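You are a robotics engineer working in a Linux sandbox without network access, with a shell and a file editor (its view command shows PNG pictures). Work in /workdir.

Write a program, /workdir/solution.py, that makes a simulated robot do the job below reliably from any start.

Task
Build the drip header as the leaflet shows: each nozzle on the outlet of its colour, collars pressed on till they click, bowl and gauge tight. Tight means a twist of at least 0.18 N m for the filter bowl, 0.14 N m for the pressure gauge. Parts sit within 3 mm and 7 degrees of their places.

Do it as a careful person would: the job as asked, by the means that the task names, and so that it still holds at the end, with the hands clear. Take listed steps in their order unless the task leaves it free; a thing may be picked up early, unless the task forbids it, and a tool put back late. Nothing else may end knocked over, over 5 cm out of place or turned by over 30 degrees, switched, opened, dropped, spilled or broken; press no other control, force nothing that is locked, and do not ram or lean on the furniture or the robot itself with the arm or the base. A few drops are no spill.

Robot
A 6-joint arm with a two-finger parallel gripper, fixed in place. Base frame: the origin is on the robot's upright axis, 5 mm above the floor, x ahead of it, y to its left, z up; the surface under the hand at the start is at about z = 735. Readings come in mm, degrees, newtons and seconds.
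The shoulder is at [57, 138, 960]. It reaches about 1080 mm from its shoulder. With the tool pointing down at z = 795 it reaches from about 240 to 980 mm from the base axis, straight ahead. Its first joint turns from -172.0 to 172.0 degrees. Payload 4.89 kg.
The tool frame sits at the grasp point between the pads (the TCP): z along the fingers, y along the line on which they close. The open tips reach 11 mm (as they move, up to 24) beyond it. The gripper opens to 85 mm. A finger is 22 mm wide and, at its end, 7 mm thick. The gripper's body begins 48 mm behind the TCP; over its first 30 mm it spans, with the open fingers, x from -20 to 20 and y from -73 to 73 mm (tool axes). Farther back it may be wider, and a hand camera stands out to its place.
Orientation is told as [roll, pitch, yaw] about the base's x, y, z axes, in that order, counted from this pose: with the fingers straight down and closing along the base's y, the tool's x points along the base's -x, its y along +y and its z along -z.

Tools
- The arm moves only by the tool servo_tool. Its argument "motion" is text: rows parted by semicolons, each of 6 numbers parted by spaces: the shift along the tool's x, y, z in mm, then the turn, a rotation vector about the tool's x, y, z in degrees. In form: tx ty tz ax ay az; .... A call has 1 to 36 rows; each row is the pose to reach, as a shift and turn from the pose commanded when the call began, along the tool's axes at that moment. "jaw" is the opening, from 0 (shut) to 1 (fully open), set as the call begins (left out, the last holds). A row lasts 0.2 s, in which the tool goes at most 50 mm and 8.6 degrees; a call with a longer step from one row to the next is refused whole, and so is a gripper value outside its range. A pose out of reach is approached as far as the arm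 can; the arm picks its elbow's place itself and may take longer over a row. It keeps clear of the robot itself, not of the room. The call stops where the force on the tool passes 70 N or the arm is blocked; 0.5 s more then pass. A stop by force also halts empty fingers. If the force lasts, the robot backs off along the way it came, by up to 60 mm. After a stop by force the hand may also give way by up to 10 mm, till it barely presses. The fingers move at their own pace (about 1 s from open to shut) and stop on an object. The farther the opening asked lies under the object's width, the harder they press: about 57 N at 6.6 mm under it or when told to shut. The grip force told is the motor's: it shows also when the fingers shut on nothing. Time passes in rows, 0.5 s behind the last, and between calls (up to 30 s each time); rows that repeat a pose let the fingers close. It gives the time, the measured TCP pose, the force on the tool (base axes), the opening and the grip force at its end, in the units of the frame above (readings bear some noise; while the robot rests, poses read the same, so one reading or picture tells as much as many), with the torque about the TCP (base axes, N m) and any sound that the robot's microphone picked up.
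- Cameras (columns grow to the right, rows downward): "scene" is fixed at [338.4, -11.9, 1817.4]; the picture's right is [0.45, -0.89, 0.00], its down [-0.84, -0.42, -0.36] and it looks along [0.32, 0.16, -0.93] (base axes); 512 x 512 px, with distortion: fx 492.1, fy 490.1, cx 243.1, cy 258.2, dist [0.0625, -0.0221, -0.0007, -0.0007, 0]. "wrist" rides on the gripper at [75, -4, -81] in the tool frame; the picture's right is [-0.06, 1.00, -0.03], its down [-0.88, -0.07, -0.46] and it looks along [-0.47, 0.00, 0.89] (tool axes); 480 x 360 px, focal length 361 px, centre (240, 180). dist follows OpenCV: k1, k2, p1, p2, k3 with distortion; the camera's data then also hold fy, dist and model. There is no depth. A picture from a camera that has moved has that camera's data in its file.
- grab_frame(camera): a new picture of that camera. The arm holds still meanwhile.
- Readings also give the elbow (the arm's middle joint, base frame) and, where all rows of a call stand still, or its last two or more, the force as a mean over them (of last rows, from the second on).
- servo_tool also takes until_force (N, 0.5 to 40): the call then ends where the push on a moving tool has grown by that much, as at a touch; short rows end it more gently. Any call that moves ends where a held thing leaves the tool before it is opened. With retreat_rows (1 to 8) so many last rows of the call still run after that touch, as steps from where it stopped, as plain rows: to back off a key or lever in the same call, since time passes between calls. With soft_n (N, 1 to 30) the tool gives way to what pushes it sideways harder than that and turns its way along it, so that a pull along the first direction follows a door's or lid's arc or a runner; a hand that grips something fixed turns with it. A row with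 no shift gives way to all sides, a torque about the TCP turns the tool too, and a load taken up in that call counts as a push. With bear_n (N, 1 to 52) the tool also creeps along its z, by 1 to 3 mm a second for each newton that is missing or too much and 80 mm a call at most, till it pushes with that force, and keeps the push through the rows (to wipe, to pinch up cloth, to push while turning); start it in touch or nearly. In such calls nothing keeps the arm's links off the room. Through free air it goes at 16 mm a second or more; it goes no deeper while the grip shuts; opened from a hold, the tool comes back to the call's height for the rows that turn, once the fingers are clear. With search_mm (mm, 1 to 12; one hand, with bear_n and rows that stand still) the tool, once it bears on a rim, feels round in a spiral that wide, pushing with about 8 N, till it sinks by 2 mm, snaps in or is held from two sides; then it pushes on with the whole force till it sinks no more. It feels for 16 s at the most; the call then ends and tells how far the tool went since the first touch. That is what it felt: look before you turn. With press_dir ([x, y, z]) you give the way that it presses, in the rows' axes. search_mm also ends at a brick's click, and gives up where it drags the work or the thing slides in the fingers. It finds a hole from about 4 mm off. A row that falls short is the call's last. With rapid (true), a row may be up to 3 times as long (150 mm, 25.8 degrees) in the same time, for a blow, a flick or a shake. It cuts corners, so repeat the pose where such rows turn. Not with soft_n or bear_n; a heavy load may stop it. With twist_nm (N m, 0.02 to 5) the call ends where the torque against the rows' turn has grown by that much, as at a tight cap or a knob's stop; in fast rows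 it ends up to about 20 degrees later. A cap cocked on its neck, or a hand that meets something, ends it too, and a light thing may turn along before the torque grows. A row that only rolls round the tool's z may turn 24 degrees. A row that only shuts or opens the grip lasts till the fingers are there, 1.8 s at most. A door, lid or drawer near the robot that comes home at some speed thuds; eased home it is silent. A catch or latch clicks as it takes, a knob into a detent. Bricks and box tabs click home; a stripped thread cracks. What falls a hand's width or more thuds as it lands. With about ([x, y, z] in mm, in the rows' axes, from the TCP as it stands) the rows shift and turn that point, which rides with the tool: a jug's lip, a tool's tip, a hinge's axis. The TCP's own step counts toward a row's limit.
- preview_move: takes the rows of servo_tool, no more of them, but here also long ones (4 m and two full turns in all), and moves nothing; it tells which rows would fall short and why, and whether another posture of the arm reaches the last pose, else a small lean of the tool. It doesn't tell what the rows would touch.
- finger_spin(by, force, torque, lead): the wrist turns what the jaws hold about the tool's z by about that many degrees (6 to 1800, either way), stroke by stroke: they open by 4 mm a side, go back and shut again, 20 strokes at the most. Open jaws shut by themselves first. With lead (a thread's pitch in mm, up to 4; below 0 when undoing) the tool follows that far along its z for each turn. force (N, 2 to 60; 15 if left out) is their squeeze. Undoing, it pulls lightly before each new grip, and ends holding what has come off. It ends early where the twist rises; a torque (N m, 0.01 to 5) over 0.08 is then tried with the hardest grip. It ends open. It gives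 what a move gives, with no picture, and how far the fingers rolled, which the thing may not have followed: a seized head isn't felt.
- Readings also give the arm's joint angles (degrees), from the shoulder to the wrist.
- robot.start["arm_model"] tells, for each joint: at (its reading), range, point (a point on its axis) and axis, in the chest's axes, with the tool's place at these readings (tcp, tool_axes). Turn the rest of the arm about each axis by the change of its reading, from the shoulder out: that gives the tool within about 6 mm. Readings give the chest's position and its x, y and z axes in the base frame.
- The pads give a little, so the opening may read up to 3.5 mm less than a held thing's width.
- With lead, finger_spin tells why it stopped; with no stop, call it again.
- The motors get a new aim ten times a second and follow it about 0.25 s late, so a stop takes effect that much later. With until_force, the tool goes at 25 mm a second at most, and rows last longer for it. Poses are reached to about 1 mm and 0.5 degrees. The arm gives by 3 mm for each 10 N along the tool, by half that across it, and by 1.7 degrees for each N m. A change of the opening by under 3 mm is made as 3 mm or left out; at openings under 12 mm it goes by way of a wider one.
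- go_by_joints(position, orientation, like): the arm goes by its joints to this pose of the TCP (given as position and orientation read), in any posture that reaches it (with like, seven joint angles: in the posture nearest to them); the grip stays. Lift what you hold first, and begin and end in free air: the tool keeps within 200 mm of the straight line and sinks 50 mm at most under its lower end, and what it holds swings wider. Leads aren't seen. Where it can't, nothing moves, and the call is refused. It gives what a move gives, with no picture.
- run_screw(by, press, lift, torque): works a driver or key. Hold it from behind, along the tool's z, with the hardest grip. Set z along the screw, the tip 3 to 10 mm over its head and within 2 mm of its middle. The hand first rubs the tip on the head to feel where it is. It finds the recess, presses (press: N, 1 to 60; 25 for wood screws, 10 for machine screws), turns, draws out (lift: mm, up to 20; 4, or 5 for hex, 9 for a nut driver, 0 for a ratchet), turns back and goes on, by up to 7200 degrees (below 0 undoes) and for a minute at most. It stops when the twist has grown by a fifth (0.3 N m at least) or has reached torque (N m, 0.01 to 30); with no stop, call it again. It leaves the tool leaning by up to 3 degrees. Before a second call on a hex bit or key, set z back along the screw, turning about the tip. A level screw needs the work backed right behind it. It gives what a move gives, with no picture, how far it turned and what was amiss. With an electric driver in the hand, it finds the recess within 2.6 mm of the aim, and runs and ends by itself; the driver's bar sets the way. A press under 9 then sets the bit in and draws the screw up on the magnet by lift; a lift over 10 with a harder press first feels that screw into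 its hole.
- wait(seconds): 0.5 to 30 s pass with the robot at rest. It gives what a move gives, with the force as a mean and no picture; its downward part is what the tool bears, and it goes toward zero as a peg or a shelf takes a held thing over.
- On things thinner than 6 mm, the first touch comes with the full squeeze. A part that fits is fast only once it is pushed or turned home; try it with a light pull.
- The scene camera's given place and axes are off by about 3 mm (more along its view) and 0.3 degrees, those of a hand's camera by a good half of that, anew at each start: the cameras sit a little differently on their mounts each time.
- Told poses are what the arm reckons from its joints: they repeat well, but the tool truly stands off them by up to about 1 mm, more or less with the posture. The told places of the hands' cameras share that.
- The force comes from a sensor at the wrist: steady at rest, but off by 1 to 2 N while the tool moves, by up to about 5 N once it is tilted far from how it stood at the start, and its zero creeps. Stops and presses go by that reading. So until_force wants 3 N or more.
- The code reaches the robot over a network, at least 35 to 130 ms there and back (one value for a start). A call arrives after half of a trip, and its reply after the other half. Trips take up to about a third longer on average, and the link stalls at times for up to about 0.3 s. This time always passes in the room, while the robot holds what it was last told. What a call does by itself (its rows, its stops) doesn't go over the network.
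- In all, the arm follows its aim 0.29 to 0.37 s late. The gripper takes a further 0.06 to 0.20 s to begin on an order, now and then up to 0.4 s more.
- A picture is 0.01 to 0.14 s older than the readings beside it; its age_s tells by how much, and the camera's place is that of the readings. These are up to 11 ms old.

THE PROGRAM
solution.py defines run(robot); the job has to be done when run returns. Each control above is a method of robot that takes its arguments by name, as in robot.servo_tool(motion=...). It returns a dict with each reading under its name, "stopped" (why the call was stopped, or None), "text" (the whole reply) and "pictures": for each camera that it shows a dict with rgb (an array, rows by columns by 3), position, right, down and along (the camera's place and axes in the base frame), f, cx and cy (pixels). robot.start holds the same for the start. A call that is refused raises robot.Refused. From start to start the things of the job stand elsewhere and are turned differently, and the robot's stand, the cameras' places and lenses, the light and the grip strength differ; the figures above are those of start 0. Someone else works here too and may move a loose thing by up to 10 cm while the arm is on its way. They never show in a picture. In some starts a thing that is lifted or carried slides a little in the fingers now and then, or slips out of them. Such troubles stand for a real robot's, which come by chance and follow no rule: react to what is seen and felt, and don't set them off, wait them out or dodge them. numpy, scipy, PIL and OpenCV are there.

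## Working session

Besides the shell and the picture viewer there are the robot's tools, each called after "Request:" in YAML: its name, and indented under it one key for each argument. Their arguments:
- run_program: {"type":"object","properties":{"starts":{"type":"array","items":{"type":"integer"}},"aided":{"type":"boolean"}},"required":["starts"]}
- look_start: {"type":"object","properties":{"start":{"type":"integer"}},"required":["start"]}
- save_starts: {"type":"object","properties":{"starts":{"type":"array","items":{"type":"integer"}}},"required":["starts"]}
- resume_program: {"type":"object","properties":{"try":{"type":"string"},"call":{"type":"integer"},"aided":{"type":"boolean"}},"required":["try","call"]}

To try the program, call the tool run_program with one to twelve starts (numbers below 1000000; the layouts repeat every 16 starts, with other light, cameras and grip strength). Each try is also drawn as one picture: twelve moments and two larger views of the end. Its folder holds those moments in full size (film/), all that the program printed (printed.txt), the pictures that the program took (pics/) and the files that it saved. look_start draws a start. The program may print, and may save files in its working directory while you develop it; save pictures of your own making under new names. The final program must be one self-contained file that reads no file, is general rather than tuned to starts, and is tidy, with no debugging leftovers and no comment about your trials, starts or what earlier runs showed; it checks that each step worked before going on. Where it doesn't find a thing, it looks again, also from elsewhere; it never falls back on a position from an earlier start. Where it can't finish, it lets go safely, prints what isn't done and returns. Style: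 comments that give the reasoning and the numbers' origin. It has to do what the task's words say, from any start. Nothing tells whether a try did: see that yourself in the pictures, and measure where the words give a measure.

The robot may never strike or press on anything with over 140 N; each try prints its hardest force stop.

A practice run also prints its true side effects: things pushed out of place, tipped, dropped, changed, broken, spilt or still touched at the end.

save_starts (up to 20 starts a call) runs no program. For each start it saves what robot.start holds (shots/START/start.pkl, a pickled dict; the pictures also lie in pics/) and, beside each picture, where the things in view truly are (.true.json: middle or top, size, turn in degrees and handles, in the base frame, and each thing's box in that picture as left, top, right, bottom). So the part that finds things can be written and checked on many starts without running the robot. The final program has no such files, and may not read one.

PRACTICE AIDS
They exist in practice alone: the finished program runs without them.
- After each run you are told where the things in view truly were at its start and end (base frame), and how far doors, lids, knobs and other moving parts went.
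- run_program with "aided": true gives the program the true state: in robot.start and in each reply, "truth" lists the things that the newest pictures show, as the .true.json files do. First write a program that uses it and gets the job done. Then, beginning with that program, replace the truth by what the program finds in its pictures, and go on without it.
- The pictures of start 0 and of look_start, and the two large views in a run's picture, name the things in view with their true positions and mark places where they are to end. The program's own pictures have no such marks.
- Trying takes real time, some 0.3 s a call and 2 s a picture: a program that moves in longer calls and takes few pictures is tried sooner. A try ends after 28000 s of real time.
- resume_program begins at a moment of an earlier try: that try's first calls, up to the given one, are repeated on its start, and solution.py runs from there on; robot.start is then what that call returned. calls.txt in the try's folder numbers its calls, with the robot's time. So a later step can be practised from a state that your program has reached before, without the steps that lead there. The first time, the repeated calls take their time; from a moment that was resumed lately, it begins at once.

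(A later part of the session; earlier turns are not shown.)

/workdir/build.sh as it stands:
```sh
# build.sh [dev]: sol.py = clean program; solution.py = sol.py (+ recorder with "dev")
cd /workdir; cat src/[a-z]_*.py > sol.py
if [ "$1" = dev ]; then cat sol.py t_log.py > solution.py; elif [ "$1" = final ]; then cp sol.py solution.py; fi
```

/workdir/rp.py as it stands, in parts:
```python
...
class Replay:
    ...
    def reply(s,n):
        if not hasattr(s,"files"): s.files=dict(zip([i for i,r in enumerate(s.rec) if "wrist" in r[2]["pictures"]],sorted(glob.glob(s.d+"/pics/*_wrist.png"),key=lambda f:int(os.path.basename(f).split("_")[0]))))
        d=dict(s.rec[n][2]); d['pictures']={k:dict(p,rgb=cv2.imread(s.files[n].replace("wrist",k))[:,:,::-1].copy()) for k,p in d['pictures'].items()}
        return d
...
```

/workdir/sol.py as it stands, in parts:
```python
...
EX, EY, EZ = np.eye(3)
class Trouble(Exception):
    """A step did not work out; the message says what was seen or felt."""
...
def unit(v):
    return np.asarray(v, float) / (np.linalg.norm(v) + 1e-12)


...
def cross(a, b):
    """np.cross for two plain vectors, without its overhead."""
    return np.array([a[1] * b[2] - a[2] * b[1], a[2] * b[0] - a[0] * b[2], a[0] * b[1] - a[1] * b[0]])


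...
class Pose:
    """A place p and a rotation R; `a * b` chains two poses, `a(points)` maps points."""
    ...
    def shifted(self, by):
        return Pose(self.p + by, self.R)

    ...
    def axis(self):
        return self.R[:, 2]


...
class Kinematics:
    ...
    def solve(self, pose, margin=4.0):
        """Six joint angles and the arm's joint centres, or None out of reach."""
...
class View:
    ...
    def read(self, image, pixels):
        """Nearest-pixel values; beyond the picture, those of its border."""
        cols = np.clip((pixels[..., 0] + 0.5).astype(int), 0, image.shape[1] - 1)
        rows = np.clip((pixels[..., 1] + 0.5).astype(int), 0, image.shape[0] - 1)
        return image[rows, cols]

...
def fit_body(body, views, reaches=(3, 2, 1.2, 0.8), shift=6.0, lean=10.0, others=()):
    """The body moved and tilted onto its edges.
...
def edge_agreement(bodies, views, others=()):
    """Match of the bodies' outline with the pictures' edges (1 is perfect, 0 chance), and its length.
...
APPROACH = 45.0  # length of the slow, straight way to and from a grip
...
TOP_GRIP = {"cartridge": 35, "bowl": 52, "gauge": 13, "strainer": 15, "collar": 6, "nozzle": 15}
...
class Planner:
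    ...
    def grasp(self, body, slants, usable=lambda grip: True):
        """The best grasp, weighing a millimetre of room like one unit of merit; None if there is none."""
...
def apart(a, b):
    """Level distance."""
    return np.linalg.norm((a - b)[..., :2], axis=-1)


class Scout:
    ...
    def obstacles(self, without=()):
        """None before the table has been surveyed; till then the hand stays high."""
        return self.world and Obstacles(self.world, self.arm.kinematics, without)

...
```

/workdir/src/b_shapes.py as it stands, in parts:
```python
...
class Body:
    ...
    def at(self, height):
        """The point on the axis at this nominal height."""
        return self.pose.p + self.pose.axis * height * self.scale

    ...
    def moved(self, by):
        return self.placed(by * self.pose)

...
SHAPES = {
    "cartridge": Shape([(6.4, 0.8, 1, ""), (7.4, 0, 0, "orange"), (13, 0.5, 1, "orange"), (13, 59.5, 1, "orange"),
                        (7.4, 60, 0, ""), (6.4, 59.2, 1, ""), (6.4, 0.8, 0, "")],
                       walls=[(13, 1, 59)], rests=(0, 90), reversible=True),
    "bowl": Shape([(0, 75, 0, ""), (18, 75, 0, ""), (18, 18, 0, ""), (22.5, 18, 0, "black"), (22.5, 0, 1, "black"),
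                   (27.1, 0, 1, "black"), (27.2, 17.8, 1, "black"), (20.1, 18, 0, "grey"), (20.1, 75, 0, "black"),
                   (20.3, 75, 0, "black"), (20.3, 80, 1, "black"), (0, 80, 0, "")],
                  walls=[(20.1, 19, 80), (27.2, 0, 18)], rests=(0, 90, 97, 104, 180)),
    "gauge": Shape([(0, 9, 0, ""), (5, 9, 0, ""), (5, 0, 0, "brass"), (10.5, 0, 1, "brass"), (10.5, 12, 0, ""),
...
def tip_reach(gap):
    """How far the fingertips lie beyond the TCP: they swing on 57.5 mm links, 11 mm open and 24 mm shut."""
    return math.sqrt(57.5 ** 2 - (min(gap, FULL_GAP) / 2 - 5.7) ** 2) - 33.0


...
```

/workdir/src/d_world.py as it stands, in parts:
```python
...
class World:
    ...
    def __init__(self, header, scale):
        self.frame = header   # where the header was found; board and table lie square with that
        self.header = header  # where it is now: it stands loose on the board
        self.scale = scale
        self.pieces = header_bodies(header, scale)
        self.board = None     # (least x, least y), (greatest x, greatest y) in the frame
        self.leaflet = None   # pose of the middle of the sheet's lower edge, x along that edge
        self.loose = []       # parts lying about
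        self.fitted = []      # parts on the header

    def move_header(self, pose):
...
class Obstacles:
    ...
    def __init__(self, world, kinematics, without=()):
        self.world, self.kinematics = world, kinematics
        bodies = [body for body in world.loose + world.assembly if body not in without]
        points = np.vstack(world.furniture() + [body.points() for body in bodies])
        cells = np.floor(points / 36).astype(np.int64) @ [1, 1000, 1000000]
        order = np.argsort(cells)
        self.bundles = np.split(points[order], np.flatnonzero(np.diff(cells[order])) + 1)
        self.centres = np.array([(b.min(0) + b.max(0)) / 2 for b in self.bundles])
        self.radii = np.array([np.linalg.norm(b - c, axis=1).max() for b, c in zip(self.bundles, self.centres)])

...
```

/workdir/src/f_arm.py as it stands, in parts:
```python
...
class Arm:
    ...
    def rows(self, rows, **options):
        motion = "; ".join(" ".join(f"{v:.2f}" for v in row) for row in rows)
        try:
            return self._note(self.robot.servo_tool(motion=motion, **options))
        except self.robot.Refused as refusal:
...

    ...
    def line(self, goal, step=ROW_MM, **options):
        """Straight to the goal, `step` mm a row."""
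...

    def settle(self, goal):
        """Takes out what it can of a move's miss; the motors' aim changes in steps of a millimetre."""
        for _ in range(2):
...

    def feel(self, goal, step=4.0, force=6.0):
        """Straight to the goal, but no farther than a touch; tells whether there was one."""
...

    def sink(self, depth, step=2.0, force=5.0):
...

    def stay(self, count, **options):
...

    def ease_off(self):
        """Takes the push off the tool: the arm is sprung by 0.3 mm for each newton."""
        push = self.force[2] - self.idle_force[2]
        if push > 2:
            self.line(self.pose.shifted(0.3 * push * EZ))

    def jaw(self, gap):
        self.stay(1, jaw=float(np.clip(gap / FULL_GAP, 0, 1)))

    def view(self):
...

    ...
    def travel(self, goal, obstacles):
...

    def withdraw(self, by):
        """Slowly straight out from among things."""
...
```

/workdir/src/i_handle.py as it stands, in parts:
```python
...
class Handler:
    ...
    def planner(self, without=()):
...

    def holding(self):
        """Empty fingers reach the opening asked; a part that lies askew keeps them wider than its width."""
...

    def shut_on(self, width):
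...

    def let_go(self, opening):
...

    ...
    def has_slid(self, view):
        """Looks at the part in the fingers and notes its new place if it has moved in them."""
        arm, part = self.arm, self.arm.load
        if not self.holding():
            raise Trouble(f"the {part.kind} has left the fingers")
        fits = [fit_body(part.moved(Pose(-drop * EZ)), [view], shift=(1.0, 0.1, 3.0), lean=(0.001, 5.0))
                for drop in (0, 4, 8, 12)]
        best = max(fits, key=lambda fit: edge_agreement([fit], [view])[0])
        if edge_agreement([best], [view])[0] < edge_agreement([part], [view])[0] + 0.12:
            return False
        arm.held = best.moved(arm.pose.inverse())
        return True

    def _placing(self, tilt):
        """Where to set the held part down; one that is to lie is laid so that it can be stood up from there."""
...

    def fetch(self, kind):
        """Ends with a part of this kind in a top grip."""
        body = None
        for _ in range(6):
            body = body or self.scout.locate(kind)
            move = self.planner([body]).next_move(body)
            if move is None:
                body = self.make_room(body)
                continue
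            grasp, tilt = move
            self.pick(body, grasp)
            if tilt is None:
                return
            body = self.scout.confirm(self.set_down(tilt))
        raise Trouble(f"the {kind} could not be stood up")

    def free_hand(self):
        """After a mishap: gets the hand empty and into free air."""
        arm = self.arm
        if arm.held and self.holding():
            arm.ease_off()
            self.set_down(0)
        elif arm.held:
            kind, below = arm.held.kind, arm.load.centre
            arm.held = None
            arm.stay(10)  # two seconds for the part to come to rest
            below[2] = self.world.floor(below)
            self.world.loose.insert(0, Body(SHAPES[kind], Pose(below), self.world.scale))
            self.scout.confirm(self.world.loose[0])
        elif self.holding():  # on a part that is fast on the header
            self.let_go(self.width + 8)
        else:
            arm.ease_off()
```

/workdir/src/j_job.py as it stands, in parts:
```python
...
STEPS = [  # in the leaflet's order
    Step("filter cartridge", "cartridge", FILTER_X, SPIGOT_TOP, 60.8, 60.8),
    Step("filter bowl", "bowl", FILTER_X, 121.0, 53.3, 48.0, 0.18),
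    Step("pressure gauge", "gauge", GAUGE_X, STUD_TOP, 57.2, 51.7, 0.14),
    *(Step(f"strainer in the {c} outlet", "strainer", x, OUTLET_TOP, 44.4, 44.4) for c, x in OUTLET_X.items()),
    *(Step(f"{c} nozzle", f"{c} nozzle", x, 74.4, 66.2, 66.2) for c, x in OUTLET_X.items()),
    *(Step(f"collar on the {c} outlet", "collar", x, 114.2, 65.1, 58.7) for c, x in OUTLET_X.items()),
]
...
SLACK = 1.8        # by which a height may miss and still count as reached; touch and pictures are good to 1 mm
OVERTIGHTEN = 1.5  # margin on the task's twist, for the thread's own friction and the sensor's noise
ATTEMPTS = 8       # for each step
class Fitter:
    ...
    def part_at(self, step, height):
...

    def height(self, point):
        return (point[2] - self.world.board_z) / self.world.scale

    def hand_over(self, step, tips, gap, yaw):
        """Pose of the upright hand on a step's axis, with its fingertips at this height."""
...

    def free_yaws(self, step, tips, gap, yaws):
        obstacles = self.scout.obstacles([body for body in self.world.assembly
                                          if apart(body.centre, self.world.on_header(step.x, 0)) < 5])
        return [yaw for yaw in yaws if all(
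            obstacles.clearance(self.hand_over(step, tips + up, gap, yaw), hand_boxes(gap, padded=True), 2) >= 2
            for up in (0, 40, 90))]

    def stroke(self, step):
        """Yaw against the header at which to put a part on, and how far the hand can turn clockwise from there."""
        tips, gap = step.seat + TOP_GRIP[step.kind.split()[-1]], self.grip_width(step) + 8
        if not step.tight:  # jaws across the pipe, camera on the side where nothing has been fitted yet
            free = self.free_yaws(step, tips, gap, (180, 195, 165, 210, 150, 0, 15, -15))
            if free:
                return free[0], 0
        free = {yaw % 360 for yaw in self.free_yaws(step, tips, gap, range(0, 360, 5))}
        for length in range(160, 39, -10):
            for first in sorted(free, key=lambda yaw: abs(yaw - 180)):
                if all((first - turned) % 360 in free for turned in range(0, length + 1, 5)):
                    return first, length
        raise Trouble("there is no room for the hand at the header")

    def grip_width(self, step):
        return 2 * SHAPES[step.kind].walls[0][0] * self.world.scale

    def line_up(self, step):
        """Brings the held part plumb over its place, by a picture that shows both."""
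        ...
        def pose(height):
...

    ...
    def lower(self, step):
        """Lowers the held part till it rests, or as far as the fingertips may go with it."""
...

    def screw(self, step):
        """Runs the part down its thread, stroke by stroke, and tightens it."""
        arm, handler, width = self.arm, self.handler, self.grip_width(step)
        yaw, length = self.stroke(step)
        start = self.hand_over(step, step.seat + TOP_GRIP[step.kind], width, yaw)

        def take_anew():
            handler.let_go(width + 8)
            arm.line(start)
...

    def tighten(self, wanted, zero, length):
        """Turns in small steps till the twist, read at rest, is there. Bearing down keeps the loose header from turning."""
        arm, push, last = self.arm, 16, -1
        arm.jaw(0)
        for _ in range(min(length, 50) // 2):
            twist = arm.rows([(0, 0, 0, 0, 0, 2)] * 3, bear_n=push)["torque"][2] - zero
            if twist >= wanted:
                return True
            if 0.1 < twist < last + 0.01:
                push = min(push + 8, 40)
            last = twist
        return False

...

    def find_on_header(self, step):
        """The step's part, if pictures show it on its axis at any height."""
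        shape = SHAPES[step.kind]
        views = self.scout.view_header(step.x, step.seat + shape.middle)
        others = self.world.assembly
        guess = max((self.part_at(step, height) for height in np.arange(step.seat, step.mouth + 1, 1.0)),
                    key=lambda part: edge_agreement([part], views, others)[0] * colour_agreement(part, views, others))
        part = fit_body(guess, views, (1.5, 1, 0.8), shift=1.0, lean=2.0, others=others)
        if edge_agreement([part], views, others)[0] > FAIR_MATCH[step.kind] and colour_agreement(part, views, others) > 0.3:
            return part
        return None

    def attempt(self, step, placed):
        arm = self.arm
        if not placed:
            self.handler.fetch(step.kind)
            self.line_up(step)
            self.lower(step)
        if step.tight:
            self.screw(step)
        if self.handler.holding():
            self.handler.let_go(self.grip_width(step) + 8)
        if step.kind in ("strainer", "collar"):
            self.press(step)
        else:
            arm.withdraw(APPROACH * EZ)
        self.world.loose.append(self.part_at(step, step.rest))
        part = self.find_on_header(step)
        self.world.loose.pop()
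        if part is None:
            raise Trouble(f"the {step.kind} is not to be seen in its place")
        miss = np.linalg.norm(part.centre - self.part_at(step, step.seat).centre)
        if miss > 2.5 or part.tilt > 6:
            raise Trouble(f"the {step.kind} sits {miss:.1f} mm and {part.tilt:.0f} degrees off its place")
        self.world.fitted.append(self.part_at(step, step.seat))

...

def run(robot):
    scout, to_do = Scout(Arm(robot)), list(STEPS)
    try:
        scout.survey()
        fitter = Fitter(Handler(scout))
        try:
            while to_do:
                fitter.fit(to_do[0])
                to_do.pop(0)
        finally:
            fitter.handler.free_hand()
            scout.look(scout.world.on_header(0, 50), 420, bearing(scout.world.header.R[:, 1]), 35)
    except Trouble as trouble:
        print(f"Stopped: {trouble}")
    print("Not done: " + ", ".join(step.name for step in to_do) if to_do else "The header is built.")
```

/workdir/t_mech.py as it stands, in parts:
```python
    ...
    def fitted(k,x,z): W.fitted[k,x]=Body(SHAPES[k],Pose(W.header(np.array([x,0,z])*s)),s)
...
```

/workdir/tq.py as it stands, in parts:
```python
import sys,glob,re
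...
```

View /workdir/v/a.png

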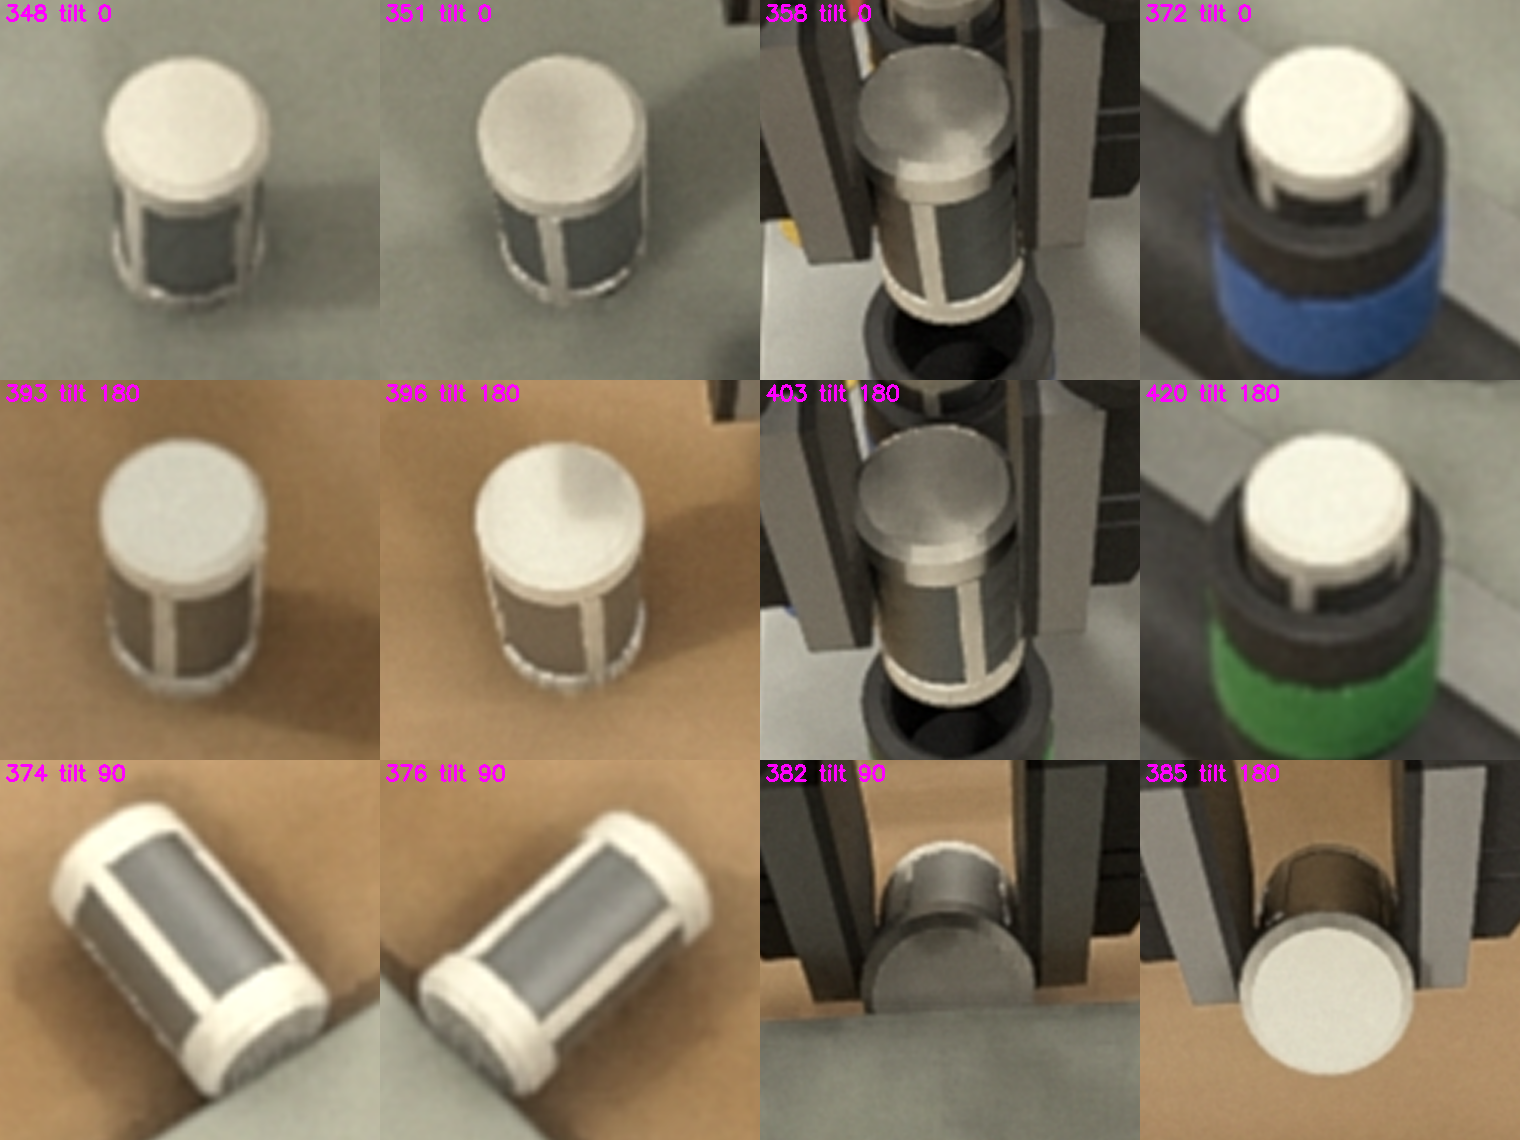

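```bash
cd /workdir && python - <<'EOF'
def sub(p,*pairs):
    s=open(p).read()
    for a,b in zip(pairs[::2],pairs[1::2]):
        assert s.count(a)==1,(p,a,s.count(a)); s=s.replace(a,b)
    open(p,'w').write(s)
def cut(p,a,b,new):
    s=open(p).read(); i=s.index(a); j=s.index(b,i) if b else len(s); open(p,'w').write(s[:i]+new+s[j:])
open('ed.py','w').write('''def sub(p,*pairs):
    s=open(p).read()
    for a,b in zip(pairs[::2],pairs[1::2]):
        assert s.count(a)==1,(p,a,s.count(a)); s=s.replace(a,b)
    open(p,'w').write(s)
def cut(p,a,b,new):
    s=open(p).read(); i=s.index(a); j=s.index(b,i) if b else len(s); open(p,'w').write(s[:i]+new+s[j:])
''')
sub('src/b_shapes.py','''(20.1, 18, 0, "grey"), (20.1, 75, 0, "black"),
                   (20.3, 75, 0, "black"), (20.3, 80, 1, "black"), (0, 80, 0, "")],''','''(20.1, 18, 0, "grey"),
                   (20.2, 77.7, 1, "black"), (18.3, 80, 0, "black"), (0, 80, 0, "")],''','walls=[(20.1, 19, 80)','walls=[(20.1, 19, 78)')
sub('src/d_world.py','''        self.fitted = []      # parts on the header
''','''        self.fitted = []      # parts that have been seen in their places on the header
        self.unchecked = []   # the part that has just been put there
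''','for body in world.loose + world.assembly if body not in without]','for body in world.loose + world.assembly + world.unchecked if body not in without]')
cut('src/f_arm.py','    def ease_off(','    def jaw(','''    def ease_off(self):
        """Takes the push off the tool: the arm is sprung by 0.3 mm for each newton."""
        for _ in range(4):
            push = self.force[2] - self.idle_force[2]
            if push > 2.5:
                self.line(self.pose.shifted(0.3 * push * EZ))

''')
cut('src/i_handle.py','        fits = [fit_body(part.moved','        arm.held = best','''        fits = [fit_body(part.moved(Pose(-drop * EZ)), [view], shift=(1.0, 0.1, 3.0), lean=(0.001, 5.0))
                for drop in (0, 4, 8, 12)]
        best = max(fits, key=lambda fit: edge_agreement([fit], [view])[0])
        # One picture tells little about depth, so only what shows across the line of sight counts.
        shown = max(np.linalg.norm(cross(best.at(end) - part.at(end), unit(part.at(end) - view.eye)))
                    for end in (0, part.shape.height))
        if shown < 1 or edge_agreement([best], [view])[0] < edge_agreement([part], [view])[0] + 0.1:
            return False
''')
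sub('src/i_handle.py','''    def fetch(self, kind):
        """Ends with a part of this kind in a top grip."""
        body = None
''','''    def fetch(self, kind, body=None):
        """Ends with a part of this kind (this very one, if given) in a top grip."""
''')
cut('src/i_handle.py','        elif self.holding():  # on a part',None,'''        else:
            self.let_go(self.width + 8 if self.holding() else arm.gap)  # it may still grip a part that is screwed on
            if arm.pose.p[2] < self.world.board_z + 170 and arm.kinematics.solve(arm.pose.shifted(APPROACH * EZ)):
                arm.withdraw(APPROACH * EZ)
''')
cut('src/j_job.py','    def tighten(','    def find_on_header(','''    def tighten(self, wanted, zero):
        """Turns on till the twist, read at rest, is there; tells whether it came within 40 degrees.

        Bearing down keeps the loose header from turning along. At the thread's end only the arm
        gives, by 1.7 degrees for each N m, so steps of half a degree overshoot by 0.3 N m at most.
        """
        arm = self.arm
        arm.jaw(0)
        arm.stay(4, bear_n=16)
        return any(all(arm.rows([(0, 0, 0, 0, 0, degrees)])["torque"][2] - zero >= wanted for degrees in (0.5, 0))
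                   for _ in range(80))

    def press(self, step, top):
        """Presses a strainer or collar home with the fingertips, which unlike a grip can't slip."""
        arm, scale = self.arm, self.world.scale
        collar = step.kind == "collar"
        gap = self.width("red nozzle") + 5 if collar else 0  # astride the nozzle, or shut
        above = self.hand_over(step, top + 8, gap, self.stroke(step)[0])
        self.reach(step, above)
        arm.jaw(gap)

        def left():
            return (self.height(arm.pose.p - tip_reach(gap) * EZ) - step.seat - SHAPES[step.kind].height) * scale

        if not arm.sink(left() + 5):
            raise Trouble(f"the fingertips felt no {step.kind}")
        for push in (20, 35, 45, 52) if collar else (8, 16, 30):  # a click may take up to 49 N
            arm.stay(6, bear_n=push)
            if "snap" in arm.reply["text"] or (left() < SLACK and not collar):
                break
        short = left()
        self.handler.let_go(gap + 8 if collar else 0)
        if short > SLACK:
            raise Trouble(f"the {step.kind} stays {short:.0f} mm short of its seat")

''')
cut('src/j_job.py','    def screw(','    def tighten(','''    def reach(self, step, pose):
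        """Takes the open hand to a pose on the step's axis."""
        arm = self.arm
        if apart(arm.pose.p, pose.p) > 6:
            arm.jaw(self.width(step.kind) + 8)
            arm.travel(pose.shifted(APPROACH * EZ), self.scout.obstacles())
        if arm.feel(pose):
            raise Trouble(f"the fingers touched something on their way to the {step.kind}")
        arm.settle(pose)

    def screw(self, step):
        """Runs the part down its thread, stroke by stroke, and tightens it."""
        arm, handler, width = self.arm, self.handler, self.width(step.kind)
        yaw, length = self.stroke(step)
        start = self.hand_over(step, step.seat + TOP_GRIP[step.kind], width, yaw)

        def take_anew():
            """Gives the torque that the sensor reads with the fingers free."""
            handler.let_go(width + 8)
            arm.line(start)
            arm.settle(start)
            zero = arm.reply["torque"][2]
            handler.shut_on(width)
            return zero

        if not handler.holding():
            self.reach(step, start)
            handler.shut_on(width)
        stroke = [(0, 0, 0, 0, 0, turned) for turned in range(5, length + 1, 5)]  # slowly: a stop comes 0.3 s late
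        for _ in range(math.ceil(1800 / length)):  # the threads take about three turns
            if arm.rows(stroke, bear_n=8, twist_nm=0.08)["stopped"] and self.tighten(step.tight * OVERTIGHTEN, take_anew()):
                return
            take_anew()
        raise Trouble(f"the {step.kind} turns without getting tight")

''')
cut('src/j_job.py','    def attempt(','def run(','''    def put_on(self, step, part):
        """Gets the part to rest in its place, unless it already does; gives it as it sits there."""
        handler, world = self.handler, self.world
        if part and (self.height(part.pose.p) < step.rest + SLACK
                     or not handler.planner([part]).grasp(part, lambda slant: slant == 0)):
            return part
        world.loose += [part] if part else []
        handler.fetch(step.kind, part)
        self.line_up(step)
        self.lower(step)
        part, self.arm.held = self.arm.load, None  # from here on it belongs to the header and must not be lifted
        return part

    def fasten(self, step, part):
        if step.tight:
            self.screw(step)
        if self.handler.holding():
            self.handler.let_go(self.width(step.kind) + 8)
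        if step.kind in ("strainer", "collar"):
            self.press(step, self.height(part.at(part.shape.height)))
        self.handler.free_hand()

    def check(self, step):
        part, place = self.find_on_header(step), self.part_at(step, step.seat)
        if part is None:
            raise Trouble(f"the {step.kind} is not to be seen in its place")
        miss = np.linalg.norm(part.centre - place.centre)
        if miss > 2.5 or part.tilt > 6:  # a little under the task's 3 mm and 7 degrees
            raise Trouble(f"the {step.kind} sits {miss:.1f} mm and {part.tilt:.0f} degrees off its place")
        self.world.fitted.append(place)

    def fit(self, step):
        world = self.world
        for attempt in range(ATTEMPTS):
            try:
                self.handler.free_hand()
                part, world.unchecked = self.find_on_header(step) if attempt else None, []
                world.unchecked = [self.put_on(step, part)]
                self.fasten(step, world.unchecked[0])
                return self.check(step)
            except Trouble as trouble:
                print(f"{step.name}: {trouble}")
        raise Trouble(f"gave up after {ATTEMPTS} attempts")


''')
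sub('src/j_job.py','''    def grip_width(self, step):
        return 2 * SHAPES[step.kind].walls[0][0] * self.world.scale

''','','''    def height(self, point):''','''    def width(self, kind):
        return 2 * SHAPES[kind].walls[0][0] * self.world.scale

    def height(self, point):''','self.grip_width(step) + 8\n        if not step.tight','self.width(step.kind) + 8\n        if not step.tight',
'''for body in self.world.assembly
''','''for body in self.world.assembly + self.world.unchecked
''','OVERTIGHTEN = 1.5','OVERTIGHTEN = 1.4','57.2, 51.7','57.2, 52.3','53.3, 48.0','53.3, 48.2','SPIGOT_TOP, 60.8, 60.8','SPIGOT_TOP, 60.5, 60.2','65.1, 58.7','65.1, 58.3')
EOF
sh build.sh dev && python -c "import sol"
```

```text
(no output)
```

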